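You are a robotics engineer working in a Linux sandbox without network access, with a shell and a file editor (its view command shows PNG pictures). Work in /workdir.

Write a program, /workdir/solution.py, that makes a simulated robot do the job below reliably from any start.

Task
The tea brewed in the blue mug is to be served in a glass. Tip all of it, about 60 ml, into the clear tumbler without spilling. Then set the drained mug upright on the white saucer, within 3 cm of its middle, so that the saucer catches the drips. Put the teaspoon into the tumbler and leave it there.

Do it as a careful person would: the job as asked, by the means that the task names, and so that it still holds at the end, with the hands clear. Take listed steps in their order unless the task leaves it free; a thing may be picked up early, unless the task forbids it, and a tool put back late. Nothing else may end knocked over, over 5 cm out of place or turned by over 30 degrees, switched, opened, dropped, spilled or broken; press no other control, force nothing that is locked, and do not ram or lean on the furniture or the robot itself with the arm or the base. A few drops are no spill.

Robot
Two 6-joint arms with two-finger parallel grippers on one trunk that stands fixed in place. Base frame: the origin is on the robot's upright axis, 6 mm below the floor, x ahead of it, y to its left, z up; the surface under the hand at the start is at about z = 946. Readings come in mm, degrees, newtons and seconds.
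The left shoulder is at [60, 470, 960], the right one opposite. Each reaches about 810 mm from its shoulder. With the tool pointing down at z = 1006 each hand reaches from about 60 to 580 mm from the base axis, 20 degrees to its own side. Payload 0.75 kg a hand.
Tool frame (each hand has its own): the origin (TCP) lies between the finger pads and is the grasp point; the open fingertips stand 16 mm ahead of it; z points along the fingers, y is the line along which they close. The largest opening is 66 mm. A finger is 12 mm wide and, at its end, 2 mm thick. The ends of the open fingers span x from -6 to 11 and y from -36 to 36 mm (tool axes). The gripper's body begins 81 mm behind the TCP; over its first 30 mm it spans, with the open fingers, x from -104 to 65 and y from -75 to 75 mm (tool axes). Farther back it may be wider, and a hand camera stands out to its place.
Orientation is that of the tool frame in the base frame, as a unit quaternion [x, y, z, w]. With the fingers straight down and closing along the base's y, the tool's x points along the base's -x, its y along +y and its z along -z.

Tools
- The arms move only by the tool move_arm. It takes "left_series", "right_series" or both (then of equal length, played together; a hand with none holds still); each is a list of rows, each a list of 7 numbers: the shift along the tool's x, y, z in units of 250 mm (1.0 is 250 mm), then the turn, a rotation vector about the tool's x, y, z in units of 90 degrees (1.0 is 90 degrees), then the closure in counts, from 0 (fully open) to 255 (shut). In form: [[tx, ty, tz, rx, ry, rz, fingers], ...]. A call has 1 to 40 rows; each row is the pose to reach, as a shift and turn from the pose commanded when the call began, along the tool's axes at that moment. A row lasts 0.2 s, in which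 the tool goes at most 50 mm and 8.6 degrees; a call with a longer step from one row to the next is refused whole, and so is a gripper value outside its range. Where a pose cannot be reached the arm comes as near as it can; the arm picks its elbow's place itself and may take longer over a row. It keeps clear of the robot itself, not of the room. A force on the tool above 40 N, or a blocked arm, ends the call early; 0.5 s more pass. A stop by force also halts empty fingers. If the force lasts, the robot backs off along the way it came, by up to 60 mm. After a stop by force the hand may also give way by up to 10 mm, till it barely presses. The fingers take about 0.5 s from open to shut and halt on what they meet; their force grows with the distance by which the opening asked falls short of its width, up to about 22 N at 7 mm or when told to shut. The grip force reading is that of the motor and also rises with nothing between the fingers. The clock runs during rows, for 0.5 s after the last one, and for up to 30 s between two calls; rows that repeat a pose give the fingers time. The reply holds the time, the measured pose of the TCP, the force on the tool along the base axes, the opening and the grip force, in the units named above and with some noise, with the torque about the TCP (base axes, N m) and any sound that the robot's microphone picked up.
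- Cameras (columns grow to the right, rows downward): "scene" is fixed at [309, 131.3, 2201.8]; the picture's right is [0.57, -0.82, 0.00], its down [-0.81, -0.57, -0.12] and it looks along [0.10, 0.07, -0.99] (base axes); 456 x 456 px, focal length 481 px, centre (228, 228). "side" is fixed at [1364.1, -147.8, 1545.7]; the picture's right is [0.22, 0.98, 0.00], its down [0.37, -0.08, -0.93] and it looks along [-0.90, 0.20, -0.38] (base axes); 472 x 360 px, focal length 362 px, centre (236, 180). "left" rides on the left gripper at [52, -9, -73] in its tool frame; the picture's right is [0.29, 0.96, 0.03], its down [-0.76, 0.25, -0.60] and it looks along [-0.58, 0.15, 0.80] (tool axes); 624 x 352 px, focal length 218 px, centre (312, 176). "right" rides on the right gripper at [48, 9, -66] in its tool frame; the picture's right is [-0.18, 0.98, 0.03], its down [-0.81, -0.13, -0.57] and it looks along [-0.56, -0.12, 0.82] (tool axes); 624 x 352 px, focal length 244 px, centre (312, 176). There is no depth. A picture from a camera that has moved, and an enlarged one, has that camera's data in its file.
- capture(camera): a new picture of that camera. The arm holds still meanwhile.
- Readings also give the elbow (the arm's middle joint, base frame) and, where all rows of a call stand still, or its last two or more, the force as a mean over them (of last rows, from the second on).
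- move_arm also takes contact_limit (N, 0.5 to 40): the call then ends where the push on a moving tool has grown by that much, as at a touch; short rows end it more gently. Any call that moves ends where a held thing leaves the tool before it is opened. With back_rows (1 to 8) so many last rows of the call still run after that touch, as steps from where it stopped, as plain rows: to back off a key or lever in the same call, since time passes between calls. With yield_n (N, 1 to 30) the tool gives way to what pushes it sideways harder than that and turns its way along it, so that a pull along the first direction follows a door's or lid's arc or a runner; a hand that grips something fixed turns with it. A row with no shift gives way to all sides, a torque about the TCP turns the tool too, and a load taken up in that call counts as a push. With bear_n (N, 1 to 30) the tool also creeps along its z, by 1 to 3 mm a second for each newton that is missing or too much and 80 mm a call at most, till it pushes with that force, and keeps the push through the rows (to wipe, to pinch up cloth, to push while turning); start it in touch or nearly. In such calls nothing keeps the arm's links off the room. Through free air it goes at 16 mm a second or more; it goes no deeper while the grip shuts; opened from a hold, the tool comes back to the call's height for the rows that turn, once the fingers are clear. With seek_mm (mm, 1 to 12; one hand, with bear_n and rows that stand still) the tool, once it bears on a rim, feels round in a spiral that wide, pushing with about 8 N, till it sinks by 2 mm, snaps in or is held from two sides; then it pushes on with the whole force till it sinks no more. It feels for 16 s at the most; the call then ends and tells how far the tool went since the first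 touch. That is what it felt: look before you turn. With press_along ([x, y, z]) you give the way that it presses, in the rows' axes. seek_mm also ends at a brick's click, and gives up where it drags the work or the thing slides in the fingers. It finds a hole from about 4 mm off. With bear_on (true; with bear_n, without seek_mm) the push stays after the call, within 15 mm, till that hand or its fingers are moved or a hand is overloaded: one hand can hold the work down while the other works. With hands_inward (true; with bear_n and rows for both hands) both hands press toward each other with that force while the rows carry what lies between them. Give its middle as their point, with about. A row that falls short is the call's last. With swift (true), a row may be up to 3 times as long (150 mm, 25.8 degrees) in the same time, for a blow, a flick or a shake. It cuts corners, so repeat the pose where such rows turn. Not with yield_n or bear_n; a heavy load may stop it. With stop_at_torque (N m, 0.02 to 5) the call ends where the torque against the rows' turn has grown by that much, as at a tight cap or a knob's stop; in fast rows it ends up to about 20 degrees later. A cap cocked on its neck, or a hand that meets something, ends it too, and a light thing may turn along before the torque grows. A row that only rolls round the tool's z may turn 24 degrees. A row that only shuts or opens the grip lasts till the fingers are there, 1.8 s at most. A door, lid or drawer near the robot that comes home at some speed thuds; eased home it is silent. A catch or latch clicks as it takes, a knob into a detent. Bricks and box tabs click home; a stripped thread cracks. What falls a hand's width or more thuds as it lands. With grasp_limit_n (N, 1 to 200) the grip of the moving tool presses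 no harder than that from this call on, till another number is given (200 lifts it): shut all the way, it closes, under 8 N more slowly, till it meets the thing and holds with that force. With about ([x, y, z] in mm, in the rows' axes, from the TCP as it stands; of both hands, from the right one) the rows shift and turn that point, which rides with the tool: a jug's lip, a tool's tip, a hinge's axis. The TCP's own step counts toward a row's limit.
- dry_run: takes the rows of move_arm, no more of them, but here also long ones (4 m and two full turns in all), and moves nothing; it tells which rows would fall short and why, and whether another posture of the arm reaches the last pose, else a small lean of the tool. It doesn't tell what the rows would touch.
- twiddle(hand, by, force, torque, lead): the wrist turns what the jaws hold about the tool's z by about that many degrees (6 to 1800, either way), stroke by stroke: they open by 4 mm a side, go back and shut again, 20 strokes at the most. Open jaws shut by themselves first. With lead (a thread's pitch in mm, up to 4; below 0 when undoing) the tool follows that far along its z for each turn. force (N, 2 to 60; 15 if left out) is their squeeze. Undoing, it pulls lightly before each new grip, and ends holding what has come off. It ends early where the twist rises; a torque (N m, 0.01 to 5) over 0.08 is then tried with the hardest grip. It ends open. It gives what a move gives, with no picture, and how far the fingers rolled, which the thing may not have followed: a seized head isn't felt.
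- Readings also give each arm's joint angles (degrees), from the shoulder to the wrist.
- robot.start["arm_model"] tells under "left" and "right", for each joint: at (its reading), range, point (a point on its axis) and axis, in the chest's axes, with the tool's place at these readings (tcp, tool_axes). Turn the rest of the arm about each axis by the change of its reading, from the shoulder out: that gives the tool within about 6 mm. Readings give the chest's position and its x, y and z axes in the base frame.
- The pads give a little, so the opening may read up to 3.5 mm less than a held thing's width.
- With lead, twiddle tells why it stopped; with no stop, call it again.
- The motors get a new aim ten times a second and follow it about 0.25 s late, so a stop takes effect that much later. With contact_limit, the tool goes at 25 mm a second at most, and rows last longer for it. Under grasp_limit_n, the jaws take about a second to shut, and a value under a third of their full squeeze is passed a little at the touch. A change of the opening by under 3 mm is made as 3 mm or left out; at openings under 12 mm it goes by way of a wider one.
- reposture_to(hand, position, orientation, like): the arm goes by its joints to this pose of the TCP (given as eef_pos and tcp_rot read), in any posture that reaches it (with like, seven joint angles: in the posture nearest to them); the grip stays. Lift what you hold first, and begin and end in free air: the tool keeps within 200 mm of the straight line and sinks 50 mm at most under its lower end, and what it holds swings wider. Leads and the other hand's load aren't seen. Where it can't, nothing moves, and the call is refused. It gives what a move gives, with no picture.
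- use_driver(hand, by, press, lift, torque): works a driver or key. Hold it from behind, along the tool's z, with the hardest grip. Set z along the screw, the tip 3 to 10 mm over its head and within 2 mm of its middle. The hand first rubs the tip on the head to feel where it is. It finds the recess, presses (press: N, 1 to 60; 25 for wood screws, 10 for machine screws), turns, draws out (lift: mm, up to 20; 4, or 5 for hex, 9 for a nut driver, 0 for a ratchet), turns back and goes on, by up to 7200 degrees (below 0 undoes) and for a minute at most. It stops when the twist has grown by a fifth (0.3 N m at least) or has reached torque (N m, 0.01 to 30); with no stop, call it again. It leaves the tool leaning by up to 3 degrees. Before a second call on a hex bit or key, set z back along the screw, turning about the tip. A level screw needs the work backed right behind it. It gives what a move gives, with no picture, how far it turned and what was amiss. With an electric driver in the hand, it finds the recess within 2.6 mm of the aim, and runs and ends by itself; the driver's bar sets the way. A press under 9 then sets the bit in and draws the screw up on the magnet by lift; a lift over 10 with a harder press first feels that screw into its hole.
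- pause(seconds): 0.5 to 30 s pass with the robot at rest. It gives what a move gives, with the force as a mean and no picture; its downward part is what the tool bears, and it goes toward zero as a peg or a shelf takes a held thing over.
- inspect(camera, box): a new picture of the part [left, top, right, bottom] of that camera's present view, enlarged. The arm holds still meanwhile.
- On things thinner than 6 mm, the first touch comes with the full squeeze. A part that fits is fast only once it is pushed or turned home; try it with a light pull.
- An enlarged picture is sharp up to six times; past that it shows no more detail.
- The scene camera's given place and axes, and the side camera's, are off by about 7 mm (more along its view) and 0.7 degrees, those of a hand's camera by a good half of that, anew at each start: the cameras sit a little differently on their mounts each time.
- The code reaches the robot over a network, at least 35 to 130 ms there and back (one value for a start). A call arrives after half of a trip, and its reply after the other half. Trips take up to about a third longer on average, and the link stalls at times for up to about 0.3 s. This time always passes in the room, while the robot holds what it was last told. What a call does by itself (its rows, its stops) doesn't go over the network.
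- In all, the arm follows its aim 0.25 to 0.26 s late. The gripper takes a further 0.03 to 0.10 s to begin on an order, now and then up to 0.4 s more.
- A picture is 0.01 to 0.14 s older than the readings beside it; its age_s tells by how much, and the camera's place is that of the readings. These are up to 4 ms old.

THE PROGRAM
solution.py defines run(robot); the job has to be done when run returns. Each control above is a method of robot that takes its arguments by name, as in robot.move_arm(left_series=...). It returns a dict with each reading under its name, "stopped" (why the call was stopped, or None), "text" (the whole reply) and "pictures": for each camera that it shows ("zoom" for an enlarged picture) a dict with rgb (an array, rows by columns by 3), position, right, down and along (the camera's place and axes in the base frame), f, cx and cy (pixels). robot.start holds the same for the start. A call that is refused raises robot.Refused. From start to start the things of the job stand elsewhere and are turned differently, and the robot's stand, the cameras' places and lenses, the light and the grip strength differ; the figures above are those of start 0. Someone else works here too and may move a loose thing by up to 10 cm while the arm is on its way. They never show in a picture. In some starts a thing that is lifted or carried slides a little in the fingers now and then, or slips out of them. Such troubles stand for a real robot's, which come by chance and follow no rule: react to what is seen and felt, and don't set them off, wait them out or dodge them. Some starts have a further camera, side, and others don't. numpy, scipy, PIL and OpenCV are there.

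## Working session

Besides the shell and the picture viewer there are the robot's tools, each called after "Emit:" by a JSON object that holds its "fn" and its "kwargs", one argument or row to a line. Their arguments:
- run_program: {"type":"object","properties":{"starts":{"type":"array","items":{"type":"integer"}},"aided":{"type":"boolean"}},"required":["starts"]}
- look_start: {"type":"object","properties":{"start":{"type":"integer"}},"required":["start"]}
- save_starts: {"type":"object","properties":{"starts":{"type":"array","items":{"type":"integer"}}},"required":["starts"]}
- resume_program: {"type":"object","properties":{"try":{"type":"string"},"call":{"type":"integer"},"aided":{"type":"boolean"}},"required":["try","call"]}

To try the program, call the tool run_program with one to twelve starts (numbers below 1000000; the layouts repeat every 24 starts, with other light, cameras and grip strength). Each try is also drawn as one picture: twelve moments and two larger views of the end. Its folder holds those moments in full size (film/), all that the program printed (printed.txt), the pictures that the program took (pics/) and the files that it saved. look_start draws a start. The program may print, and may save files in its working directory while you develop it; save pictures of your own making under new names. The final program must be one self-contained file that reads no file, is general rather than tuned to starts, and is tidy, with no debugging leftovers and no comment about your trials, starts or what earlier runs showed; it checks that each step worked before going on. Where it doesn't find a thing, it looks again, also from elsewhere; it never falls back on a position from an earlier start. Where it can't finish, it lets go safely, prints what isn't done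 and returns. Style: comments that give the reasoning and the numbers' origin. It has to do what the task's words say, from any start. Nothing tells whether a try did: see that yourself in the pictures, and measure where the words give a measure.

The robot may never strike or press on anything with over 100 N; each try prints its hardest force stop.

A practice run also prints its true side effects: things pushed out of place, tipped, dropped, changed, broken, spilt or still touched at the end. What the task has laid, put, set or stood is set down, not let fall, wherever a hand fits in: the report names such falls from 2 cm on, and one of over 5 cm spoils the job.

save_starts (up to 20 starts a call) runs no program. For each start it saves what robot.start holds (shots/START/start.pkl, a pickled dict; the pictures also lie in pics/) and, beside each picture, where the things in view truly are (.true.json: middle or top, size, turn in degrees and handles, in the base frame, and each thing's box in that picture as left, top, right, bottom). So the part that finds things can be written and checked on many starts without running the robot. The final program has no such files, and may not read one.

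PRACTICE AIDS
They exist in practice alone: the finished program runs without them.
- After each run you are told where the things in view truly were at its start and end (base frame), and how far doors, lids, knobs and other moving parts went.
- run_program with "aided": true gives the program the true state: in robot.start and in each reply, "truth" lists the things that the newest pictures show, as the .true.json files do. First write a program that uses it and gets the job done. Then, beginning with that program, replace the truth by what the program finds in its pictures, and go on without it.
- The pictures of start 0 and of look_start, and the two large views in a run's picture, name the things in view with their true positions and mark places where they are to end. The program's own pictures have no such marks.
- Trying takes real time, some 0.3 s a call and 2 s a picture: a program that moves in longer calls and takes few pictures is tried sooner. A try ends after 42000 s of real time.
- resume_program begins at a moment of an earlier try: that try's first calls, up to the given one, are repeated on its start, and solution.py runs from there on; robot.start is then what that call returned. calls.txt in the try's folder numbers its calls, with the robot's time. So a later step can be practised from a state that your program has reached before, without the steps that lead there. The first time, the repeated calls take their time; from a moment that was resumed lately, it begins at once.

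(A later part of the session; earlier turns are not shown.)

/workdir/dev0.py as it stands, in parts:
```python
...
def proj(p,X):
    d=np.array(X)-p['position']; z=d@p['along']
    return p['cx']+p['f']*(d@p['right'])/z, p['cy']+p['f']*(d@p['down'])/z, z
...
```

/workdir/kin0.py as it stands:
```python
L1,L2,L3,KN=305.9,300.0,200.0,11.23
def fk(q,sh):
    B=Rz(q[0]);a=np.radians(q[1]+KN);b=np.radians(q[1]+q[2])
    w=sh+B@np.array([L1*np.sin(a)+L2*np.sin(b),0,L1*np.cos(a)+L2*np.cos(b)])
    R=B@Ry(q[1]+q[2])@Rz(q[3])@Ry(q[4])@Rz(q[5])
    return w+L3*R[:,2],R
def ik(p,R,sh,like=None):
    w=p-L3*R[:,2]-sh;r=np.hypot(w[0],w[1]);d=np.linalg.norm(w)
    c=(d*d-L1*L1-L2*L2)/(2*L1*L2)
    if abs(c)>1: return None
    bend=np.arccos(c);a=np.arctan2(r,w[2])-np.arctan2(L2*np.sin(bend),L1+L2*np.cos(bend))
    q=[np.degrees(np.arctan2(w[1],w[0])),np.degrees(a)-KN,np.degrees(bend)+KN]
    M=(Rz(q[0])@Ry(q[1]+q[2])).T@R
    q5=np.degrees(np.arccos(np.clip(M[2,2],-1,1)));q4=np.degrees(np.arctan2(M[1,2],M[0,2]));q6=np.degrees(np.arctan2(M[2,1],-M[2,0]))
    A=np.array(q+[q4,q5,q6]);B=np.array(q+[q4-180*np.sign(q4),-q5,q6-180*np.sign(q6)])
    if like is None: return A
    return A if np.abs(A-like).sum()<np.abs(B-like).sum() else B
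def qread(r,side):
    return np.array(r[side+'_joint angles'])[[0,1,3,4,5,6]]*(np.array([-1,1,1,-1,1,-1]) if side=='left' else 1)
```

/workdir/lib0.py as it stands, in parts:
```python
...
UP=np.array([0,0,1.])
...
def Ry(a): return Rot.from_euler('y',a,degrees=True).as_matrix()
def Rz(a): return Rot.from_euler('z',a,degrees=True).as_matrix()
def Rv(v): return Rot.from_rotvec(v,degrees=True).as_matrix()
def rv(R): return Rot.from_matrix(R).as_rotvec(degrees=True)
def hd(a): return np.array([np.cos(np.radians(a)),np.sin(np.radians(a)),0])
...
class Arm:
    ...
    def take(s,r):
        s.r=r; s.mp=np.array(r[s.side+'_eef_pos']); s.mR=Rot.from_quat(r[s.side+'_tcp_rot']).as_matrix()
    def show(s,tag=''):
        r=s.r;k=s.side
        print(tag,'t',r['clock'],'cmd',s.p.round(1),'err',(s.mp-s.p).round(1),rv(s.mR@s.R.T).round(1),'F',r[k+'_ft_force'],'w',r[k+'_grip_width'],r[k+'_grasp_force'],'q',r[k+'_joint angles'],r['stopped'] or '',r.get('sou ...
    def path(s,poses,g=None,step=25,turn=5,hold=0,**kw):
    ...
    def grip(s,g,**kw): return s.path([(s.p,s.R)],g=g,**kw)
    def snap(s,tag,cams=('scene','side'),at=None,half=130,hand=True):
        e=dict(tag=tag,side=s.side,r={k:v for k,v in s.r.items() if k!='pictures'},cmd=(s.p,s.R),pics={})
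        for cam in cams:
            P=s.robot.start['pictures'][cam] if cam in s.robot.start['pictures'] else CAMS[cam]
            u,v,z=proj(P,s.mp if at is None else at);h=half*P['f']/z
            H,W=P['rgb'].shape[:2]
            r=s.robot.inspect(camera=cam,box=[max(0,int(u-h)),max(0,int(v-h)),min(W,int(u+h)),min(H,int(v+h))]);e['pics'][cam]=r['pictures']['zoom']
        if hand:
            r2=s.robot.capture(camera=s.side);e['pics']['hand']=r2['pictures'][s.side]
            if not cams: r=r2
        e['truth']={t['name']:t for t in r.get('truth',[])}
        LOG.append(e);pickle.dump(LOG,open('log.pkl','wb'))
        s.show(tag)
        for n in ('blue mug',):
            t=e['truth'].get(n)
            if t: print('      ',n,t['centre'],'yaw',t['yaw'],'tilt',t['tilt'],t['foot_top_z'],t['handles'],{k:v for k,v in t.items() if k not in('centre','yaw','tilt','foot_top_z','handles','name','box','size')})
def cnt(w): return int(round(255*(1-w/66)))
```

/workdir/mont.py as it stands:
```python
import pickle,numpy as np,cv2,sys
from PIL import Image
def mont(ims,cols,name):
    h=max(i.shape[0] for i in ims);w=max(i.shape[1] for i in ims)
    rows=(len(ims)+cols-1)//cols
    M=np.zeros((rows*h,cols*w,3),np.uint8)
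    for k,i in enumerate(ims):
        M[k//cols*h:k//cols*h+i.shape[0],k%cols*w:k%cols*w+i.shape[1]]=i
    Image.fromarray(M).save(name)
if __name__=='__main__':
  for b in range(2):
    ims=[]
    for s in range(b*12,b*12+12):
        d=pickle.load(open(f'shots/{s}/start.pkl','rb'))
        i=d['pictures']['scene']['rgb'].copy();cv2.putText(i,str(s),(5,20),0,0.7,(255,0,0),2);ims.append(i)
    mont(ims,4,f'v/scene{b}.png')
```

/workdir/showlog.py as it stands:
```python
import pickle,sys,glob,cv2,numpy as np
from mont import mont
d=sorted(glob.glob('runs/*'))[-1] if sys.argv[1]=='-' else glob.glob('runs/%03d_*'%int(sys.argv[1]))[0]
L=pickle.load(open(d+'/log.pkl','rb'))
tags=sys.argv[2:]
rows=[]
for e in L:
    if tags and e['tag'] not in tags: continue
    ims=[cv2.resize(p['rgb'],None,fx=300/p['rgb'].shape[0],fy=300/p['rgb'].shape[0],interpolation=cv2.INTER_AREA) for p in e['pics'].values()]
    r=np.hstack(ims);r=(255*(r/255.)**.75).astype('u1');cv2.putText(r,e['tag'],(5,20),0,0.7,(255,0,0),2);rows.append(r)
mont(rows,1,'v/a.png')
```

```bash
cd /workdir && python3 -c "
from dev0 import *
import glob
np.set_printoptions(suppress=True,linewidth=200,formatter={'float':lambda x:'%5.2f'%x})
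O=[pickle.load(open(f,'rb')) for f in sorted(glob.glob('runs/*/j.pkl'))]
n=len(O[0])//2
for i in range(n):
    s='%5.1f'%O[0][i][1][0]
    for o in (O[0][i],O[0][i+n],O[1][i]):
        sh=np.array([60,470 if o[0]=='left' else -470,960.])
        s+=' '+str(o[2]-o[1])
    print(s,np.array(O[0][i][5]).round(0).astype(int))
"
```

```text
  0.0 [-0.00 -0.50  0.90 -0.50  0.30  0.40] [-0.10  0.40 -0.60 -0.10  1.20 -0.10] [-0.00  0.30 -0.50 -0.30  1.10  0.10] [-18   0 -14]
  4.0 [-0.10 -0.10  0.30 -0.60  0.00  0.00] [-0.20  0.10 -0.10 -0.30  0.40 -0.30] [-0.10  0.00  0.00 -0.20  0.40  0.00] [-22  -2 -17]
  4.5 [-0.10  0.00  0.10 -0.30  0.20  0.00] [ 0.00  0.30 -0.60 -0.40  0.70  0.00] [ 0.10  0.00  0.10 -0.60  0.10  0.10] [ 1 -1  5]
  5.0 [-0.10  0.10 -0.20 -0.60  0.50  0.30] [-0.20  0.20 -0.30 -0.10  0.50 -0.40] [ 0.00  0.10 -0.30 -0.60  0.60  0.30] [-20  -2 -16]
  5.5 [-0.20  0.30 -0.50 -0.30  0.70 -0.10] [-0.10  0.30 -0.30 -0.40  0.50  0.10] [-0.10  0.20 -0.30 -0.30  0.40 -0.10] [-22  -2 -18]
  6.0 [ 0.00  0.30 -0.70 -0.60  0.70  0.20] [-0.10  0.20 -0.40 -0.20  0.70 -0.30] [ 0.10  0.50 -0.80 -0.50  0.70  0.40] [-6 -2 -1]
  5.5 [ 0.30  0.90 -1.00 -0.30  0.90  0.40] [ 0.20  0.70 -0.80  0.00  0.90  0.20] [ 0.20  1.00 -1.30  0.10  1.10  0.10] [8 1 9]
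  5.0 [ 0.10  1.40 -0.80  0.10  0.70  0.20] [ 0.10  1.20 -1.10  0.20  1.00  0.10] [ 0.20  1.50 -1.30  0.10  1.10  0.20] [16  2 13]
  4.5 [ 0.10  1.90 -1.10  0.40  1.00  0.10] [ 0.10  1.80 -1.10  0.20  0.70  0.00] [ 0.30  2.10 -1.50 -0.20  1.20  0.50] [-3  0 -8]
  4.0 [ 0.20  2.40 -1.30  0.20  1.20  0.00] [ 0.20  2.30 -1.20  0.20  0.80 -0.10] [ 0.30  2.60 -1.50  0.00  1.20  0.20] [23  2 14]
  3.5 [ 0.20  2.60 -1.20  0.00  0.90  0.40] [ 0.30  2.50 -0.90 -0.20  0.60  0.10] [ 0.20  3.00 -1.90  0.30  1.50  0.00] [26  2 17]
  3.0 [ 0.10  2.80 -1.50  0.20  1.20  0.00] [ 0.10  2.30 -0.60  0.30  0.60 -0.10] [ 0.30  2.80 -1.70 -0.20  1.30  0.50] [24  2 14]
  2.5 [ 0.20  2.90 -1.70  0.00  1.40  0.30] [ 0.20  2.40 -0.70  0.20  0.70 -0.10] [ 0.30  2.40 -0.90  0.00  0.80  0.20] [24  2 16]
  2.0 [ 0.10  2.70 -1.50  0.30  1.40 -0.10] [ 0.10  2.40 -1.00  0.50  0.80 -0.10] [ 0.20  2.70 -1.40  0.30  1.30  0.20] [27  2 18]
  1.5 [ 0.20  2.90 -1.70  0.00  1.40  0.30] [ 0.10  2.70 -1.30  0.40  1.00 -0.30] [ 0.30  2.70 -1.50 -0.10  1.20  0.60] [21  1 11]
  1.0 [ 0.10  2.40 -0.90  0.30  0.70  0.00] [ 0.30  2.70 -1.50 -0.10  1.30  0.30] [ 0.30  2.70 -1.30  0.20  0.90  0.30] [26  1 18]
  0.5 [ 0.30  2.50 -1.00 -0.20  0.90  0.30] [ 0.10  2.50 -1.10  0.20  0.80  0.00] [ 0.40  2.50 -1.20 -0.50  0.90  0.40] [17  2  8]
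  0.0 [ 0.20  2.80 -1.50  0.20  1.30 -0.00] [ 0.10  2.40 -1.00  0.40  0.80 -0.30] [ 0.30  2.80 -1.60 -0.10  1.20  0.30] [18  0 10]
  0.0 [ 0.10  2.60 -1.40  0.20  1.30 -0.00] [ 0.10  2.40 -1.00  0.10  0.80 -0.30] [ 0.30  2.80 -1.60 -0.10  1.20  0.30] [19  0 11]
  0.0 [ 0.10  2.60 -1.40  0.20  1.30 -0.00] [ 0.10  2.40 -1.00  0.10  0.80 -0.30] [ 0.30  2.80 -1.60 -0.10  1.20  0.30] [18  2 12]
  0.5 [-0.30  2.10 -0.80  0.10  0.50 -0.40] [-0.20  1.90 -0.20  0.00  0.50 -0.40] [-0.10  2.30 -1.00 -0.20  0.80 -0.20] [23 -1 17]
  1.0 [-0.20  1.60 -0.30 -0.30  0.50  0.00] [-0.20  1.40  0.10 -0.20  0.30 -0.20] [-0.10  1.80 -1.00 -0.30  0.80  0.20] [ -7   0 -10]
  1.5 [ 0.00  1.00 -0.20 -0.50  0.20  0.30] [-0.30  0.80 -0.30  0.10  0.40 -0.60] [ 0.00  1.30 -0.60 -0.50  0.50  0.10] [-13  -1 -13]
  2.0 [ 0.00  0.60 -1.00 -0.50  0.70  0.30] [-0.10  0.30  0.10 -0.20  0.00 -0.30] [ 0.00  0.80 -0.20 -0.50  0.50  0.10] [-6  0 -2]
  2.5 [-0.30  0.50 -0.80 -0.20  0.70 -0.10] [-0.10  0.00  0.10 -0.20  0.20 -0.30] [ 0.10  0.30  0.30 -0.50  0.10  0.30] [-22  -2 -18]
  3.0 [-0.20  0.60 -1.20  0.00  1.00 -0.20] [-0.20  0.30 -0.60 -0.20  0.70 -0.10] [-0.20 -0.10  0.10  0.00  0.20 -0.20] [-9 -1 -4]
  3.5 [-0.10  0.10 -0.40 -0.40  0.30  0.00] [-0.20  0.30 -0.80  0.00  0.90 -0.40] [-0.10 -0.10  0.30 -0.30  0.00 -0.10] [-10   0  -6]
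  4.0 [-0.10  0.70 -1.30 -0.40  0.80  0.10] [ 0.00  0.30 -0.60 -0.40  0.80  0.10] [-0.10  0.20 -0.20 -0.30  0.20 -0.10] [-22  -2 -18]
  4.5 [-0.20  0.40 -0.80 -0.20  0.70 -0.30] [-0.10  0.20 -0.40 -0.40  0.60  0.00] [-0.10  0.40 -0.60 -0.40  0.60  0.10] [-22  -3 -17]
 -4.0 [ 0.10  2.40 -1.30  0.30  1.40  0.30] [ 0.10  2.60 -1.40  0.50  1.30 -0.10] [ 0.00  2.50 -1.50  0.60  1.20  0.00] [21 -1 16]
  4.0 [-0.10  0.00  0.00 -0.50  0.20  0.10] [-0.20  0.00  0.10 -0.20  0.30 -0.50] [ 0.10  0.10  0.20 -0.40  0.10 -0.10] [-22  -2 -18]
 -4.0 [ 0.10  2.20 -0.70  0.30  0.90  0.10] [ 0.20  2.20 -0.70  0.10  0.60  0.30] [ 0.10  1.70  0.00  0.10  0.50  0.30] [23 -1 17]
 -4.0 [ 0.10  2.20 -0.70  0.30  0.80  0.10] [ 0.10  2.20 -0.50  0.20  0.40  0.00] [ 0.10  1.70  0.00  0.10  0.50  0.30] [24 -1 17]
 -4.0 [ 0.10  2.20 -0.70  0.30  0.80  0.10] [ 0.10  2.20 -0.50  0.20  0.40  0.00] [ 0.10  1.70  0.00  0.10  0.50  0.30] [24  1 17]
  4.0 [ 0.00  0.30 -0.50 -0.80  0.40  0.40] [-0.20  0.00 -0.10 -0.20  0.30 -0.40] [-0.10  0.10 -0.20  0.00  0.40 -0.10] [-21  -3 -18]
 -4.0 [ 0.20  2.30 -0.90  0.10  0.90  0.30] [ 0.10  2.50 -1.30  0.40  1.30 -0.20] [ 0.10  2.40 -1.10  0.30  1.10 -0.10] [22 -1 18]
```

```bash
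cd /workdir
cat > arm1.py <<'E'
class Arm2(Arm):
    FR=np.array([0.15,1.15,0.45])
    def __init__(s,*a):
        super().__init__(*a); s.bias=np.array([0,1.25,-0.45]); s.dir=np.zeros(3); s.gp,s.gR=s.p.copy(),s.R.copy(); s.wb=np.zeros(3)
    def go(s,poses,g=None,step=25,turn=5,**kw):
        out=[];p0,R0=s.gp,s.gR
        for p,R in poses:
            w=rv(R0.T@R);n=max(1,int(np.ceil(max(np.linalg.norm(p-p0)/step,np.linalg.norm(w)/turn))))
            out+=[(p0+(p-p0)*i/n,R0@Rv(w*i/n)) for i in range(1,n+1)];p0,R0=p,R
        s.gp,s.gR=p0,R0
        q0=qread(s.r,s.side)[:3];cm=[]
        for p,R in out:
            q=ik(p,R,s.sh)[:3]
            s.dir=np.clip(s.dir+(q-q0)/0.12,-1,1);q0=q
            qc=q-s.bias+s.dir*s.FR
            w,F=fk([*qc,0,0,0],s.sh);w=w-L3*F[:,2]
            Rc=Rv(0.65*np.cross(R[:,2],UP)+s.wb)@F@(Rz(q[0])@Ry(q[1]+q[2])).T@R
            cm.append((w+L3*Rc[:,2],Rc))
        ok=s.path(cm,g=g,step=48,turn=8.3,**kw)
        e=qread(s.r,s.side)[:3]-q
        s.bias+=0.6*e
        print('   goal err',(s.mp-s.gp).round(1),rv(s.mR@s.gR.T).round(1),e.round(2),s.dir.round(1),s.bias.round(2))
        return ok
    def mv(s,p,R=None,**kw): return s.go([(np.array(p,float),s.gR if R is None else R)],**kw)
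    def repost(s,p,R,flip):
        q=ik(p,R,s.sh)
        if flip: q=np.array([*q[:3],q[3]-180*np.sign(q[3]),-q[4],q[5]-180*np.sign(q[5])])
        q=q*(np.array([-1,1,1,-1,1,-1]) if s.side=='left' else 1)
        r=s.robot.reposture_to(hand=s.side,position=p.tolist(),orientation=Rot.from_matrix(R).as_quat().tolist(),like=np.insert(q,2,0).tolist())
        s.take(r);s.p,s.R=p.copy(),R.copy();s.gp,s.gR=p.copy(),R.copy();print([ (k,v) for k,v in r.items() if not k.startswith(('left_','right_','chest','truth','text'))])
E
cat > e3.py <<'E'
def run(robot):
    T={t['name']:t for t in robot.start['truth']}
    m=T['blue mug'];z0=m['foot_top_z'][0]
    c=np.array(m['centre'])-19*hd(m['yaw']);c[2]=z0
    A=Arm2(robot,'left' if c[1]>20 else 'right')
    pitch=15
    R=Rz(m['yaw']+90)@Ry(90+pitch)
    g=c+73*hd(m['yaw'])+UP*60+R[:,2]*6
    A.grip(cnt(28))
    A.repost(g-70*R[:,2]+UP*150,R,A.side=='left');A.show('rep')
    A.mv(g-70*R[:,2]);A.snap('pre')
    A.mv(g-35*R[:,2],step=8);A.snap('near')
    A.mv(g,step=8);A.snap('at')
    A.grip(255);A.snap('gripped')
    A.mv(g+UP*50,step=8);A.snap('lifted')
    for t in (25,50):
        A.mv(g+UP*(50+2*t),Rv(-hd(m['yaw']+90)*t)@R);A.snap('tilt%d'%t)
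    A.mv(g+UP*50,R);A.snap('back');A.mv(g,step=8);A.snap('down')
    A.grip(cnt(28));A.mv(g-70*R[:,2],step=10);A.show('end')
E
cat lib0.py kin0.py arm1.py e3.py > solution.py
```

```text
(no output)
```

Emit:
{"fn": "run_program", "kwargs": {
  "starts": [3,2],
  "aided": true
}}

```text
start 3: the program ran to its end; ended at 26 s after 40 calls; force stops 0; side effects: none; picture: runs/006_start3/film.png
truly, at the start (base frame, mm): blue mug middle [598.0, 223.0, 993.0], turned -79.0 degrees; tumbler middle [585.0, 419.0, 992.0], turned 170.0 degrees; saucer middle [442.0, 167.0, 956.0], turned 92.0 degrees; teaspoon middle [569.0, 626.0, 953.0], turned 167.0 degrees; bamboo trivet middle [529.0, -150.0, 950.0], turned -40.0 degrees
truly, at the end (base frame, mm): blue mug middle [610.0, 222.0, 993.0], turned -50.0 degrees; tumbler middle [585.0, 419.0, 992.0], turned 170.0 degrees; saucer middle [441.0, 168.0, 956.0], turned 91.0 degrees; teaspoon middle [569.0, 626.0, 953.0], turned 167.0 degrees; bamboo trivet middle [529.0, -150.0, 950.0], turned -40.0 degrees; paper napkin middle [825.0, -112.0, 946.0], its own corners [[709.0, -49.0, 947.0], [709.0, -174.0, 946.0], [941.0, -175.0, 946.0], [941.0, -50.0, 946.0]], 100% lying open; near cable flap middle [865.0, 401.0, 943.0], turned to -0.0 degrees (shut 0.0, open 100.0)
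truly, parts that move: near cable flap turns from 0 (shut) to 100 (open) degrees: -0 at the start, -0 to -0 on the way, -0 at the end; far cable flap turns from 0 (shut) to 100 (open) degrees: -0 at the start, -0 to -0 on the way, -0 at the end
-0.8 -8.5] [ 0.6  1.1 -0.1] F [-14.5, 10.4, 2.5] w 28.1 0.1 q [42.7, 34.6, 0.0, 78.5, 91.0, -51.3, -72.3]  
       blue mug [610.0, 222.0, 993.0] yaw -50.0 tilt 0 [946.0, 1041.0] [[645.0, 181.0, 1001.0]] {}
gripped t 11.6 cmd [ 617.3  172.4 1013.1] err [ -2.8  -0.6 -10.1] [ 0.6  1.1 -0.1] F [-12.9, 11.2, 2.0] w 0.0 24.2 q [42.6, 34.8, 0.0, 78.3, 91.0, -51.3, -72.3]  
       blue mug [610.0, 222.0, 993.0] yaw -50.0 tilt 0 [946.0, 1041.0] [[645.0, 181.0, 1001.0]] {}
   goal err [ 0.9 -1.  -2.7] [-0.2 -0.3 -0.2] [ 0.06  0.43 -0.04] [ 0.5 -1.  -1. ] [-0.09  1.59  0.29]
lifted t 13.8 cmd [ 613.2  175.3 1088.3] err [  1.7  -5.2 -36.6] [ 1.9  2.7 -0.4] F [1.3, -1.3, -8.1] w 0.0 23.9 q [42.6, 31.6, 0.0, 74.2, 96.5, -51.4, -81.3]  
       blue mug [610.0, 222.0, 993.0] yaw -50.0 tilt 0 [946.0, 1041.0] [[645.0, 181.0, 1001.0]] {}
   goal err [-0.2  2.4 -1.1] [ 0.7 -0.3  0.6] [0.01 0.01 0.45] [ 1. -1.  1.] [-0.09  1.59  0.56]
tilt25 t 15.5 cmd [ 609.8  178.6 1134.6] err [  4.   -5.1 -31.3] [2.3 2.2 0.3] F [9.3, -10.1, -2.7] w 0.0 24.4 q [41.1, 25.5, 0.0, 75.3, 97.9, -45.3, -62.7]  
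       blue mug [610.0, 222.0, 993.0] yaw -50.0 tilt 0 [946.0, 1041.0] [[645.0, 181.0, 1001.0]] {}
   goal err [1.  0.9 3.9] [-0.  -0.6  0.4] [ 0.06  0.06 -0.5 ] [ 1. -1. -1.] [-0.05  1.63  0.26]
tilt50 t 17.3 cmd [ 608.3  179.4 1194. ] err [  6.7  -7.4 -35.7] [2.4 2.9 0.2] F [2.2, -2.4, -6.6] w 0.0 24.5 q [39.7, 21.6, 0.0, 73.6, 97.8, -39.3, -41.8]  
       blue mug [610.0, 222.0, 993.0] yaw -50.0 tilt 0 [946.0, 1041.0] [[645.0, 181.0, 1001.0]] {}
   goal err [0.9 0.  1.8] [-0.7 -0.5 -0.1] [ 0.16 -0.07 -0.04] [-1.  1. -1.] [0.04 1.59 0.24]
back t 20.2 cmd [ 614.6  169.8 1066.7] err [  0.3   1.3 -10.5] [ 0.  1. -0.] F [-11.4, 12.6, -0.2] w 0.0 23.9 q [42.5, 31.1, 0.0, 74.2, 96.8, -51.2, -81.3]  
       blue mug [610.0, 222.0, 993.0] yaw -50.0 tilt 0 [946.0, 1041.0] [[645.0, 181.0, 1001.0]] {}
   goal err [-0.5  0.6  0.7] [-0.1 -0.2  0.2] [-0.04 -0.06 -0.01] [-1.  1.  1.] [0.02 1.55 0.23]
down t 22.5 cmd [ 612.8  170.  1009.8] err [ 0.7  1.7 -4.7] [-0.   0.6  0.4] F [1.1, -0.7, 5.0] w 0.0 24.4 q [42.7, 34.5, 0.0, 78.4, 91.0, -51.4, -72.2]  
       blue mug [610.0, 222.0, 993.0] yaw -50.0 tilt 0 [946.0, 1041.0] [[645.0, 181.0, 1001.0]] {}
   goal err [-0.  -0.7  1. ] [ 0.4 -0.4 -0.5] [-0.02 -0.09  0.21] [-1. -1.  1.] [0.01 1.5  0.36]
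end t 25.9 cmd [ 544.5  160.  1049.3] err [  3.1  -2.5 -25.7] [ 2.1  1.9 -0.3] F [12.8, -12.3, -3.9] w 28.1 0.2 q [49.5, 26.4, 0.0, 88.9, 91.6, -57.0, -69.4]

start 2: the program ran to its end; ended at 22 s after 40 calls; force stops 2, the hardest at 48 N; side effects: saucer was pushed out of place; blue mug is still touched; picture: runs/006_start2/film.png
truly, at the start (base frame, mm): blue mug middle [721.0, -164.0, 989.0], turned -91.0 degrees; tumbler middle [469.0, 118.0, 988.0], turned 150.0 degrees; saucer middle [582.0, -173.0, 952.0], turned -177.0 degrees; teaspoon middle [535.0, 309.0, 949.0], turned -180.0 degrees; bamboo trivet middle [428.0, -533.0, 946.0], turned -137.0 degrees
truly, at the end (base frame, mm): blue mug middle [597.0, -272.0, 992.0], turned -117.0 degrees; tumbler middle [469.0, 118.0, 988.0], turned 150.0 degrees; saucer middle [551.0, -158.0, 952.0], turned 151.0 degrees; teaspoon middle [535.0, 309.0, 949.0], turned -180.0 degrees; bamboo trivet middle [428.0, -533.0, 946.0], turned -137.0 degrees; paper napkin middle [741.0, -537.0, 942.0], its own corners [[641.0, -452.0, 943.0], [614.0, -574.0, 942.0], [841.0, -622.0, 942.0], [867.0, -500.0, 942.0]], 100% lying open; near cable flap middle [885.0, -42.0, 939.0], turned to -0.0 degrees (shut 0.0, open 100.0)
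truly, parts that move: near cable flap turns from 0 (shut) to 100 (open) degrees: -0 at the start, -0 to -0 on the way, -0 at the end; far cable flap turns from 0 (shut) to 100 (open) degrees: -0 at the start, -0 to -0 on the way, -0 at the end
 [0.0001, 0.0, 1.0]]
stops so far: 1, the hardest at 40 N
stopped in row 3 (right hand): the force on the tool passed its limit at 40 N (the readings are from after the stop); the commanded pose is now the measured one
   goal err [ 5.   4.5 62.4] [-46.3   2.7   0.9] [  3.43   9.5  -27.69] [-1. -1.  1.] [  1.93   7.78 -15.64]
back t 17.0 cmd [ 730.9 -213.6 1112.8] err [0. 0. 0.] [0. 0. 0.] F [-21.5, -15.3, -8.6] w 8.6 32.3 q [31.8, 50.2, 0.0, 30.5, -64.4, 48.6, 17.8] stopped in row 3 (right hand): the force on the tool passed its limit at 40 N (the readings are from after the stop); the commanded pose is now the measured one 
       blue mug [726.0, -189.0, 1066.0] yaw -83.0 tilt 46 [988.0, 1145.0] [[731.0, -221.0, 1110.0]] {}
STOP clock: 18.3
left_eef_pos: [300.5, 470.2, 1157.6]
left_tcp_rot: [0.001, 1.0, 0.001, -0.003]
left_ft_force: [-1.2, -1.0, -1.1]
left_ft_torque: [0.0, -0.29, 0.01]
left_grip_width: 65.9
left_grasp_force: 0.1
left_joint angles: [0.1, -19.3, 0.0, 90.9, -0.1, 108.8, -0.1]
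left_elbow: [17.0, 470.0, 1263.0]
right_eef_pos: [730.7, -215.5, 1056.5]
right_tcp_rot: [-0.212, 0.772, -0.277, 0.531]
right_ft_force: [-26.3, -17.2, -7.0]
right_ft_torque: [-0.11, -0.26, 0.24]
right_grip_width: 8.3
right_grasp_force: 33.1
right_joint angles: [31.4, 49.4, 0.0, 40.1, -66.3, 46.2, 29.8]
right_elbow: [287.0, -330.9, 1110.0]
right joints allow a turn about the tool's z of: [140.0, -200.0]
chest position: [0.2, 0.1, 960.2]
chest axes: [[1.0, 0.0, -0.0001], [0.0, 1.0, 0.0], [0.0001, 0.0, 1.0]]
stops so far: 2, the hardest at 48 N
stopped in row 3 (right hand): the force on the tool passed its limit at 48 N (the readings are from after the stop); the commanded pose is now the measured one
   goal err [ 4.8  2.6 56.1] [-40.8   6.1   0.9] [  3.03   5.99 -22.92] [-1.  1.  1.] [  3.75  11.37 -29.39]
down t 18.3 cmd [ 730.7 -215.5 1056.5] err [0. 0. 0.] [0. 0. 0.] F [-26.3, -17.2, -7.0] w 8.3 33.1 q [31.4, 49.4, 0.0, 40.1, -66.3, 46.2, 29.8] stopped in row 3 (right hand): the force on the tool passed its limit at 48 N (the readings are from after the stop); the commanded pose is now the measured one 
       blue mug [725.0, -187.0, 1013.0] yaw -83.0 tilt 42 [933.0, 1092.0] [[731.0, -222.0, 1054.0]] {}
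   goal err [-79.2 -96.9 -37.2] [-0.7  8.3 -6.1] [ -4.14 -15.1   27.15] [ 1. -1.  1.] [  1.27   2.31 -13.1 ]
end t 22.2 cmd [ 564.7 -314.9  936.7] err [14.3  1.1 44.7] [ 7.5 -6.5 -3. ] F [20.5, 6.9, 20.2] w 28.4 0.7 q [28.2, 15.4, 0.0, 109.8, -101.3, 33.2, 117.9]
```

```bash
cd /workdir && cut -c1-190 runs/006_start*/printed.txt; python3 showlog.py - pre at lifted tilt50
```

```text
[('stopped', None), ('clock', 3.1), ('pictures', {})]
rep t 3.1 cmd [ 658.2 -216.9 1168.6] err [  0.6  -2.  -13.1] [-0.6  1.5 -0.3] F [-16.0, -11.0, -5.1] w 28.1 0.0 q [32.2, 25.1, 0.0, 63.8, -60.6, 37.7, 64.6]  
   goal err [-1.9 -0.9 -8.1] [-0.4  0.7 -0. ] [0.06 0.2  0.75] [1. 1. 1.] [ 0.04  1.37 -0.  ]
pre t 5.1 cmd [ 655.8 -216.9 1014.9] err [ 0.5 -0.9 -4.4] [ 0.1  0.6 -0.2] F [3.6, 0.9, 4.3] w 28.1 0.0 q [32.4, 30.7, 0.0, 83.4, -98.6, 32.5, 109.9]  
       blue mug [721.0, -164.0, 989.0] yaw -91.0 tilt 0 [942.0, 1037.0] [[721.0, -217.0, 997.0]] {}
   goal err [-0.6 -2.  -3.5] [-0.2  0.1 -0. ] [-0.14  0.01  0.58] [-1.  1. -1.] [-0.05  1.38  0.35]
near t 6.9 cmd [ 694.3 -219.1 1017.7] err [ -2.9  -0.4 -11.7] [-0.5  1.3  0.2] F [-17.7, -9.2, 1.7] w 28.1 0.2 q [30.1, 36.6, 0.0, 74.3, -95.8, 30.1, 105.4]  
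       blue mug [721.0, -164.0, 989.0] yaw -91.0 tilt 0 [942.0, 1037.0] [[721.0, -217.0, 997.0]] {}
   goal err [-0.4 -0.9 -0.7] [ 0.1 -0.3 -0.2] [0.03 0.09 0.28] [-1.  1. -1.] [-0.03  1.43  0.52]
at t 8.7 cmd [ 728.3 -218.5 1011.7] err [ -2.8  -0.5 -12. ] [-0.4  1.2 -0.1] F [-20.2, -9.3, 2.3] w 28.1 0.1 q [28.4, 43.5, 0.0, 63.3, -89.8, 28.5, 98.0]  
       blue mug [725.0, -163.0, 989.0] yaw -86.0 tilt 0 [942.0, 1037.0] [[729.0, -217.0, 997.0]] {}
gripped t 9.9 cmd [ 728.3 -218.5 1011.7] err [ -2.3   1.  -12. ] [-0.6  1.5 -0. ] F [-20.4, -10.3, 1.5] w 8.6 32.9 q [28.4, 43.7, 0.0, 62.8, -89.0, 28.4, 96.9]  
       blue mug [726.0, -168.0, 989.0] yaw -87.0 tilt 1 [941.0, 1038.0] [[728.0, -222.0, 997.0]] {}
   goal err [  2.3   1.7 -15.7] [-1.2  0.7  0.3] [ 0.03  1.5  -0.19] [-1. -1. -1.] [-0.01  2.33  0.4 ]
lifted t 12.1 cmd [ 723.7 -221.2 1092.2] err [  4.5   4.8 -57.5] [-2.8  4.4  0.3] F [-0.2, 0.2, -12.6] w 8.6 33.1 q [28.4, 42.2, 0.0, 58.0, -75.8, 29.2, 81.3]  
       blue mug [727.0, -168.0, 1022.0] yaw -87.0 tilt 2 [973.0, 1071.0] [[730.0, -221.0, 1030.0]] {}
   goal err [-0.6 -0.2 -0. ] [-0.2 -0.4  0.3] [-0.06 -0.27  0.76] [ 1.  1. -1.] [-0.05  2.17  0.86]
tilt25 t 13.8 cmd [ 723.3 -217.6 1123.8] err [  2.   -0.7 -23.4] [-1.1  1.9  0.1] F [-23.3, -14.9, -7.2] w 8.6 32.8 q [30.3, 42.8, 0.0, 46.0, -67.7, 40.0, 45.8]  
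       blue mug [724.0, -179.0, 1067.0] yaw -87.0 tilt 24 [998.0, 1136.0] [[727.0, -225.0, 1096.0]] {}
   goal err [ 0.5 -0.   2.2] [ 0.3 -0.6  0.3] [-0.12 -0.15  0.2 ] [ 1.  1. -1.] [-0.13  2.08  0.97]
tilt50 t 15.7 cmd [ 721.3 -218.3 1174.8] err [  5.1   0.2 -22.2] [-0.8  2.   0.1] F [-25.2, -17.8, -10.1] w 8.6 32.8 q [31.8, 49.5, 0.0, 26.1, -64.3, 49.6, 11.6]  
       blue mug [723.0, -196.0, 1104.0] yaw -85.0 tilt 49 [1027.0, 1181.0] [[727.0, -226.0, 1149.0]] {}
STOP clock: 17.0
left_eef_pos: [300.5, 470.2, 1157.6]
left_tcp_rot: [0.001, 1.0, 0.001, -0.003]
left_ft_force: [-1.2, -1.1, -1.9]
left_ft_torque: [0.01, -0.29, 0.04]
left_grip_width: 65.9
left_grasp_force: 0.0
left_joint angles: [0.1, -19.3, 0.0, 90.9, -0.1, 108.8, -0.1]
left_elbow: [17.0, 470.0, 1263.0]
right_eef_pos: [730.9, -213.6, 1112.8]
right_tcp_rot: [-0.239, 0.741, -0.312, 0.544]
right_ft_force: [-21.5, -15.3, -8.6]
right_ft_torque: [0.09, -0.11, 0.36]
right_grip_width: 8.6
right_grasp_force: 32.3
right_joint angles: [31.8, 50.2, 0.0, 30.5, -64.4, 48.6, 17.8]
right_elbow: [287.8, -328.9, 1106.1]
right joints allow a turn about the tool's z of: [150.0, -190.0]
chest position: [0.2, 0.1, 960.2]
chest axes: [[1.0, 0.0, -0.0001], [0.0, 1.0, 0.0], [0.0001, 0.0, 1.0]]
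stops so far: 1, the hardest at 40 N
stopped in row 3 (right hand): the force on the tool passed its limit at 40 N (the readings are from after the stop); the commanded pose is now the measured one
   goal err [ 5.   4.5 62.4] [-46.3   2.7   0.9] [  3.43   9.5  -27.69] [-1. -1.  1.] [  1.93   7.78 -15.64]
back t 17.0 cmd [ 730.9 -213.6 1112.8] err [0. 0. 0.] [0. 0. 0.] F [-21.5, -15.3, -8.6] w 8.6 32.3 q [31.8, 50.2, 0.0, 30.5, -64.4, 48.6, 17.8] stopped in row 3 (right hand): the force on th
       blue mug [726.0, -189.0, 1066.0] yaw -83.0 tilt 46 [988.0, 1145.0] [[731.0, -221.0, 1110.0]] {}
STOP clock: 18.3
left_eef_pos: [300.5, 470.2, 1157.6]
left_tcp_rot: [0.001, 1.0, 0.001, -0.003]
left_ft_force: [-1.2, -1.0, -1.1]
left_ft_torque: [0.0, -0.29, 0.01]
left_grip_width: 65.9
left_grasp_force: 0.1
left_joint angles: [0.1, -19.3, 0.0, 90.9, -0.1, 108.8, -0.1]
left_elbow: [17.0, 470.0, 1263.0]
right_eef_pos: [730.7, -215.5, 1056.5]
right_tcp_rot: [-0.212, 0.772, -0.277, 0.531]
right_ft_force: [-26.3, -17.2, -7.0]
right_ft_torque: [-0.11, -0.26, 0.24]
right_grip_width: 8.3
right_grasp_force: 33.1
right_joint angles: [31.4, 49.4, 0.0, 40.1, -66.3, 46.2, 29.8]
right_elbow: [287.0, -330.9, 1110.0]
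right joints allow a turn about the tool's z of: [140.0, -200.0]
chest position: [0.2, 0.1, 960.2]
chest axes: [[1.0, 0.0, -0.0001], [0.0, 1.0, 0.0], [0.0001, 0.0, 1.0]]
stops so far: 2, the hardest at 48 N
stopped in row 3 (right hand): the force on the tool passed its limit at 48 N (the readings are from after the stop); the commanded pose is now the measured one
   goal err [ 4.8  2.6 56.1] [-40.8   6.1   0.9] [  3.03   5.99 -22.92] [-1.  1.  1.] [  3.75  11.37 -29.39]
down t 18.3 cmd [ 730.7 -215.5 1056.5] err [0. 0. 0.] [0. 0. 0.] F [-26.3, -17.2, -7.0] w 8.3 33.1 q [31.4, 49.4, 0.0, 40.1, -66.3, 46.2, 29.8] stopped in row 3 (right hand): the force on th
       blue mug [725.0, -187.0, 1013.0] yaw -83.0 tilt 42 [933.0, 1092.0] [[731.0, -222.0, 1054.0]] {}
   goal err [-79.2 -96.9 -37.2] [-0.7  8.3 -6.1] [ -4.14 -15.1   27.15] [ 1. -1.  1.] [  1.27   2.31 -13.1 ]
end t 22.2 cmd [ 564.7 -314.9  936.7] err [14.3  1.1 44.7] [ 7.5 -6.5 -3. ] F [20.5, 6.9, 20.2] w 28.4 0.7 q [28.2, 15.4, 0.0, 109.8, -101.3, 33.2, 117.9]  
[('stopped', None), ('clock', 5.0), ('pictures', {})]
rep t 5.0 cmd [ 547.6  158.2 1172.6] err [ 1.4  0.3 -8.5] [ 0.5  0.8 -0.1] F [-9.8, 14.3, -5.8] w 28.1 0.1 q [49.2, 20.3, 0.0, 70.1, 107.7, -61.4, -99.0]  
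   goal err [-2.3  2.7 -5.7] [0.8 0.5 0.5] [-0.12  0.21  0.71] [-1.  1.  1.] [-0.07  1.37 -0.02]
pre t 6.8 cmd [ 545.4  159.3 1019.9] err [-0.1  1.6 -3. ] [0.1 0.6 0.7] F [1.7, -1.1, 5.3] w 28.1 0.1 q [49.6, 26.7, 0.0, 89.4, 92.4, -57.9, -69.6]  
       blue mug [598.0, 223.0, 993.0] yaw -79.0 tilt 0 [946.0, 1041.0] [[608.0, 171.0, 1001.0]] {}
   goal err [-1.5  1.8 -1.3] [0.  0.  0.3] [-0.06 -0.12  0.48] [ 1.  1. -1.] [-0.11  1.3   0.26]
near t 8.7 cmd [ 583.3  166.  1020.7] err [-4.   0.4 -8.5] [0.4 1.1 0.1] F [-12.2, 10.4, 1.1] w 28.1 0.2 q [46.0, 30.2, 0.0, 84.5, 91.3, -54.4, -70.1]  
       blue mug [599.0, 223.0, 993.0] yaw -77.0 tilt 0 [946.0, 1041.0] [[611.0, 171.0, 1001.0]] {}
   goal err [-0.3  0.5  0.2] [ 0.1 -0.1  0.2] [-0.04  0.04  0.09] [ 1.  1. -1.] [-0.13  1.33  0.32]
at t 10.4 cmd [ 617.3  172.4 1013.1] err [-3.6 -0.8 -8.5] [ 0.6  1.1 -0.1] F [-14.5, 10.4, 2.5] w 28.1 0.1 q [42.7, 34.6, 0.0, 78.5, 91.0, -51.3, -72.3]  
       blue mug [610.0, 222.0, 993.0] yaw -50.0 tilt 0 [946.0, 1041.0] [[645.0, 181.0, 1001.0]] {}
gripped t 11.6 cmd [ 617.3  172.4 1013.1] err [ -2.8  -0.6 -10.1] [ 0.6  1.1 -0.1] F [-12.9, 11.2, 2.0] w 0.0 24.2 q [42.6, 34.8, 0.0, 78.3, 91.0, -51.3, -72.3]  
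       blue mug [610.0, 222.0, 993.0] yaw -50.0 tilt 0 [946.0, 1041.0] [[645.0, 181.0, 1001.0]] {}
   goal err [ 0.9 -1.  -2.7] [-0.2 -0.3 -0.2] [ 0.06  0.43 -0.04] [ 0.5 -1.  -1. ] [-0.09  1.59  0.29]
lifted t 13.8 cmd [ 613.2  175.3 1088.3] err [  1.7  -5.2 -36.6] [ 1.9  2.7 -0.4] F [1.3, -1.3, -8.1] w 0.0 23.9 q [42.6, 31.6, 0.0, 74.2, 96.5, -51.4, -81.3]  
       blue mug [610.0, 222.0, 993.0] yaw -50.0 tilt 0 [946.0, 1041.0] [[645.0, 181.0, 1001.0]] {}
   goal err [-0.2  2.4 -1.1] [ 0.7 -0.3  0.6] [0.01 0.01 0.45] [ 1. -1.  1.] [-0.09  1.59  0.56]
tilt25 t 15.5 cmd [ 609.8  178.6 1134.6] err [  4.   -5.1 -31.3] [2.3 2.2 0.3] F [9.3, -10.1, -2.7] w 0.0 24.4 q [41.1, 25.5, 0.0, 75.3, 97.9, -45.3, -62.7]  
       blue mug [610.0, 222.0, 993.0] yaw -50.0 tilt 0 [946.0, 1041.0] [[645.0, 181.0, 1001.0]] {}
   goal err [1.  0.9 3.9] [-0.  -0.6  0.4] [ 0.06  0.06 -0.5 ] [ 1. -1. -1.] [-0.05  1.63  0.26]
tilt50 t 17.3 cmd [ 608.3  179.4 1194. ] err [  6.7  -7.4 -35.7] [2.4 2.9 0.2] F [2.2, -2.4, -6.6] w 0.0 24.5 q [39.7, 21.6, 0.0, 73.6, 97.8, -39.3, -41.8]  
       blue mug [610.0, 222.0, 993.0] yaw -50.0 tilt 0 [946.0, 1041.0] [[645.0, 181.0, 1001.0]] {}
   goal err [0.9 0.  1.8] [-0.7 -0.5 -0.1] [ 0.16 -0.07 -0.04] [-1.  1. -1.] [0.04 1.59 0.24]
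back t 20.2 cmd [ 614.6  169.8 1066.7] err [  0.3   1.3 -10.5] [ 0.  1. -0.] F [-11.4, 12.6, -0.2] w 0.0 23.9 q [42.5, 31.1, 0.0, 74.2, 96.8, -51.2, -81.3]  
       blue mug [610.0, 222.0, 993.0] yaw -50.0 tilt 0 [946.0, 1041.0] [[645.0, 181.0, 1001.0]] {}
   goal err [-0.5  0.6  0.7] [-0.1 -0.2  0.2] [-0.04 -0.06 -0.01] [-1.  1.  1.] [0.02 1.55 0.23]
down t 22.5 cmd [ 612.8  170.  1009.8] err [ 0.7  1.7 -4.7] [-0.   0.6  0.4] F [1.1, -0.7, 5.0] w 0.0 24.4 q [42.7, 34.5, 0.0, 78.4, 91.0, -51.4, -72.2]  
       blue mug [610.0, 222.0, 993.0] yaw -50.0 tilt 0 [946.0, 1041.0] [[645.0, 181.0, 1001.0]] {}
   goal err [-0.  -0.7  1. ] [ 0.4 -0.4 -0.5] [-0.02 -0.09  0.21] [-1. -1.  1.] [0.01 1.5  0.36]
end t 25.9 cmd [ 544.5  160.  1049.3] err [  3.1  -2.5 -25.7] [ 2.1  1.9 -0.3] F [12.8, -12.3, -3.9] w 28.1 0.2 q [49.5, 26.4, 0.0, 88.9, 91.6, -57.0, -69.4]  
```

View /workdir/v/a.png

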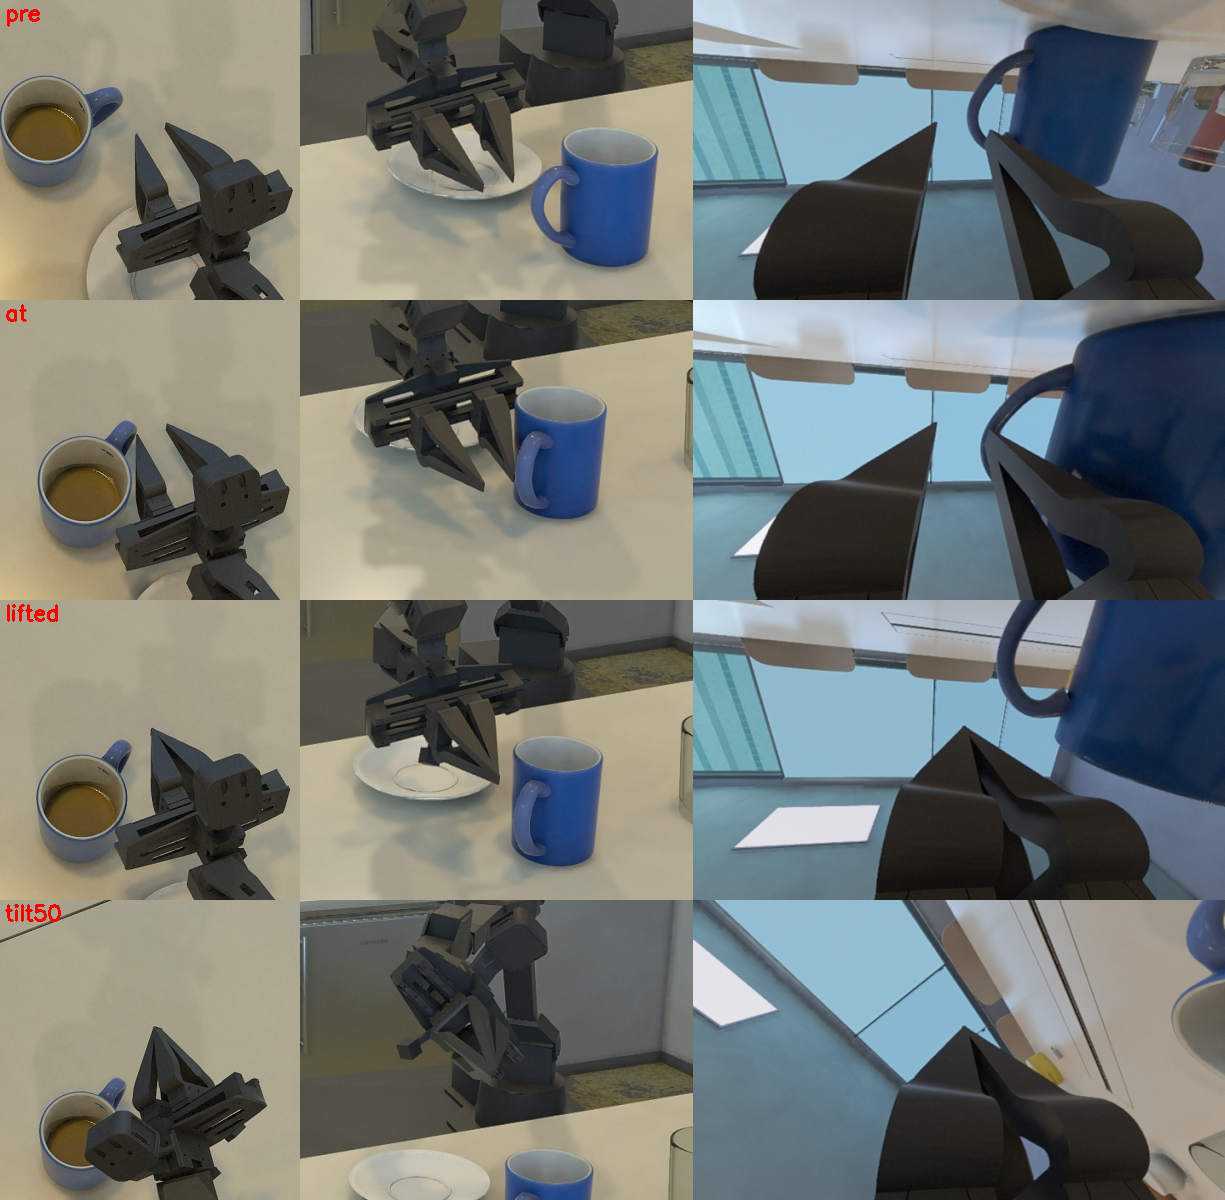

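```bash
cd /workdir
cat > e4.py <<'E'
def run(robot):
    import builtins; builtins.print=lambda *a,**k:None
    A=Arm2(robot,'left')
    c=robot.start['pictures']['scene']['position']
    g=np.array([620,420,1300.])
    d=(g-c)/np.linalg.norm(g-c)
    z=hd(-40);z=z-d*(z@d);z/=np.linalg.norm(z)
    R=np.stack([d,np.cross(z,d),z],1)
    A.snap('start',cams=())
    A.grip(cnt(28))
    A.repost(g,R,False)
    A.snap('top',cams=('scene',),at=A.mp-100*z,half=135)
    A.mv(g,R@Rz(-90));A.snap('side',cams=('scene',),at=A.mp-100*z,half=135)
    A.mv(g,R@Rz(-180),g=255);A.snap('under',cams=('scene',),at=A.mp-100*z,half=135)
E
cat lib0.py kin0.py arm1.py e4.py > solution.py
```

```text
(no output)
```

Emit:
{"fn": "run_program", "kwargs": {
  "starts": [8]
}}

```text
start 8: the program ran to its end; ended at 12 s after 11 calls; force stops 0; side effects: none; picture: runs/007_start8/film.png
truly, at the start (base frame, mm): blue mug middle [639.0, -29.0, 984.0], turned -105.0 degrees; tumbler middle [523.0, 36.0, 983.0], turned 124.0 degrees; saucer middle [529.0, -292.0, 947.0], turned -76.0 degrees; teaspoon middle [428.0, 158.0, 944.0], turned -179.0 degrees; bamboo trivet middle [494.0, -536.0, 940.0], turned -108.0 degrees; milk jug middle [680.0, 528.0, 987.0], turned 79.0 degrees
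truly, at the end (base frame, mm): blue mug middle [639.0, -29.0, 984.0], turned -105.0 degrees; tumbler middle [523.0, 36.0, 983.0], turned 124.0 degrees; saucer middle [529.0, -292.0, 947.0], turned -76.0 degrees; teaspoon middle [428.0, 158.0, 944.0], turned -179.0 degrees; bamboo trivet middle [494.0, -536.0, 940.0], turned -108.0 degrees; sugar bowl lid middle [762.0, 387.0, 1013.0], turned -77.0 degrees; milk jug middle [680.0, 528.0, 987.0], turned 79.0 degrees; sugar bowl middle [762.0, 387.0, 969.0], turned -77.0 degrees; flask cup middle [993.0, 561.0, 1169.0], turned -95.0 degrees
```

```bash
cd /workdir && cat > m2.py <<'E'
from dev0 import *
import cv2,glob
from mont import mont
L=pickle.load(open(sorted(glob.glob('runs/*'))[-1]+'/log.pkl','rb'))
ims=[]
for e in L[1:]:
    p=np.array(e['r']['left_eef_pos']);R=Rot.from_quat(e['r']['left_tcp_rot']).as_matrix()
    a=R[:,0] if e['tag']=='side' else R[:,1]
    k=2.5;xs=np.arange(-120,100,1/k);zs=np.arange(40,-220,-1/k)
    u,v,_=proj(e['pics']['scene'],p+xs[None,:,None]*a+zs[:,None,None]*R[:,2])
    im=cv2.remap(e['pics']['scene']['rgb'],u.astype('f4'),v.astype('f4'),cv2.INTER_CUBIC)
    im=(255*(im/255.)**.5).astype('u1');im[::50]//=2;im[:,::50]//=2;im[100]=(255,0,0);im[:,300]=(255,0,0);ims.append(im)
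mont(ims,3,'v/a.png')
M=[]
for s in range(40):
    d=pickle.load(open(f'shots/{s}/start.pkl','rb'))
    for k in('left','right'):
        R=Rot.from_quat(d[k+'_tcp_rot']).as_matrix();P=d['pictures'][k]
        M.append([*(R.T@(P['position']-d[k+'_eef_pos'])),*(R.T@P['along']),*(R.T@P['right'])])
M=np.array(M);print(M.min(0).round(2),M.mean(0).round(2),M.max(0).round(2),sep='\n')
E
python3 m2.py
```

```text
[ 43.93 -20.   -73.21  -0.65  -0.22   0.75  -0.35   0.93  -0.1 ]
[ 4.972e+01 -2.200e-01 -6.933e+01 -5.800e-01  0.000e+00  8.000e-01
  1.000e-02  9.600e-01  0.000e+00]
[ 55.63  20.67 -66.66  -0.5    0.23   0.85   0.37   0.99   0.11]
```

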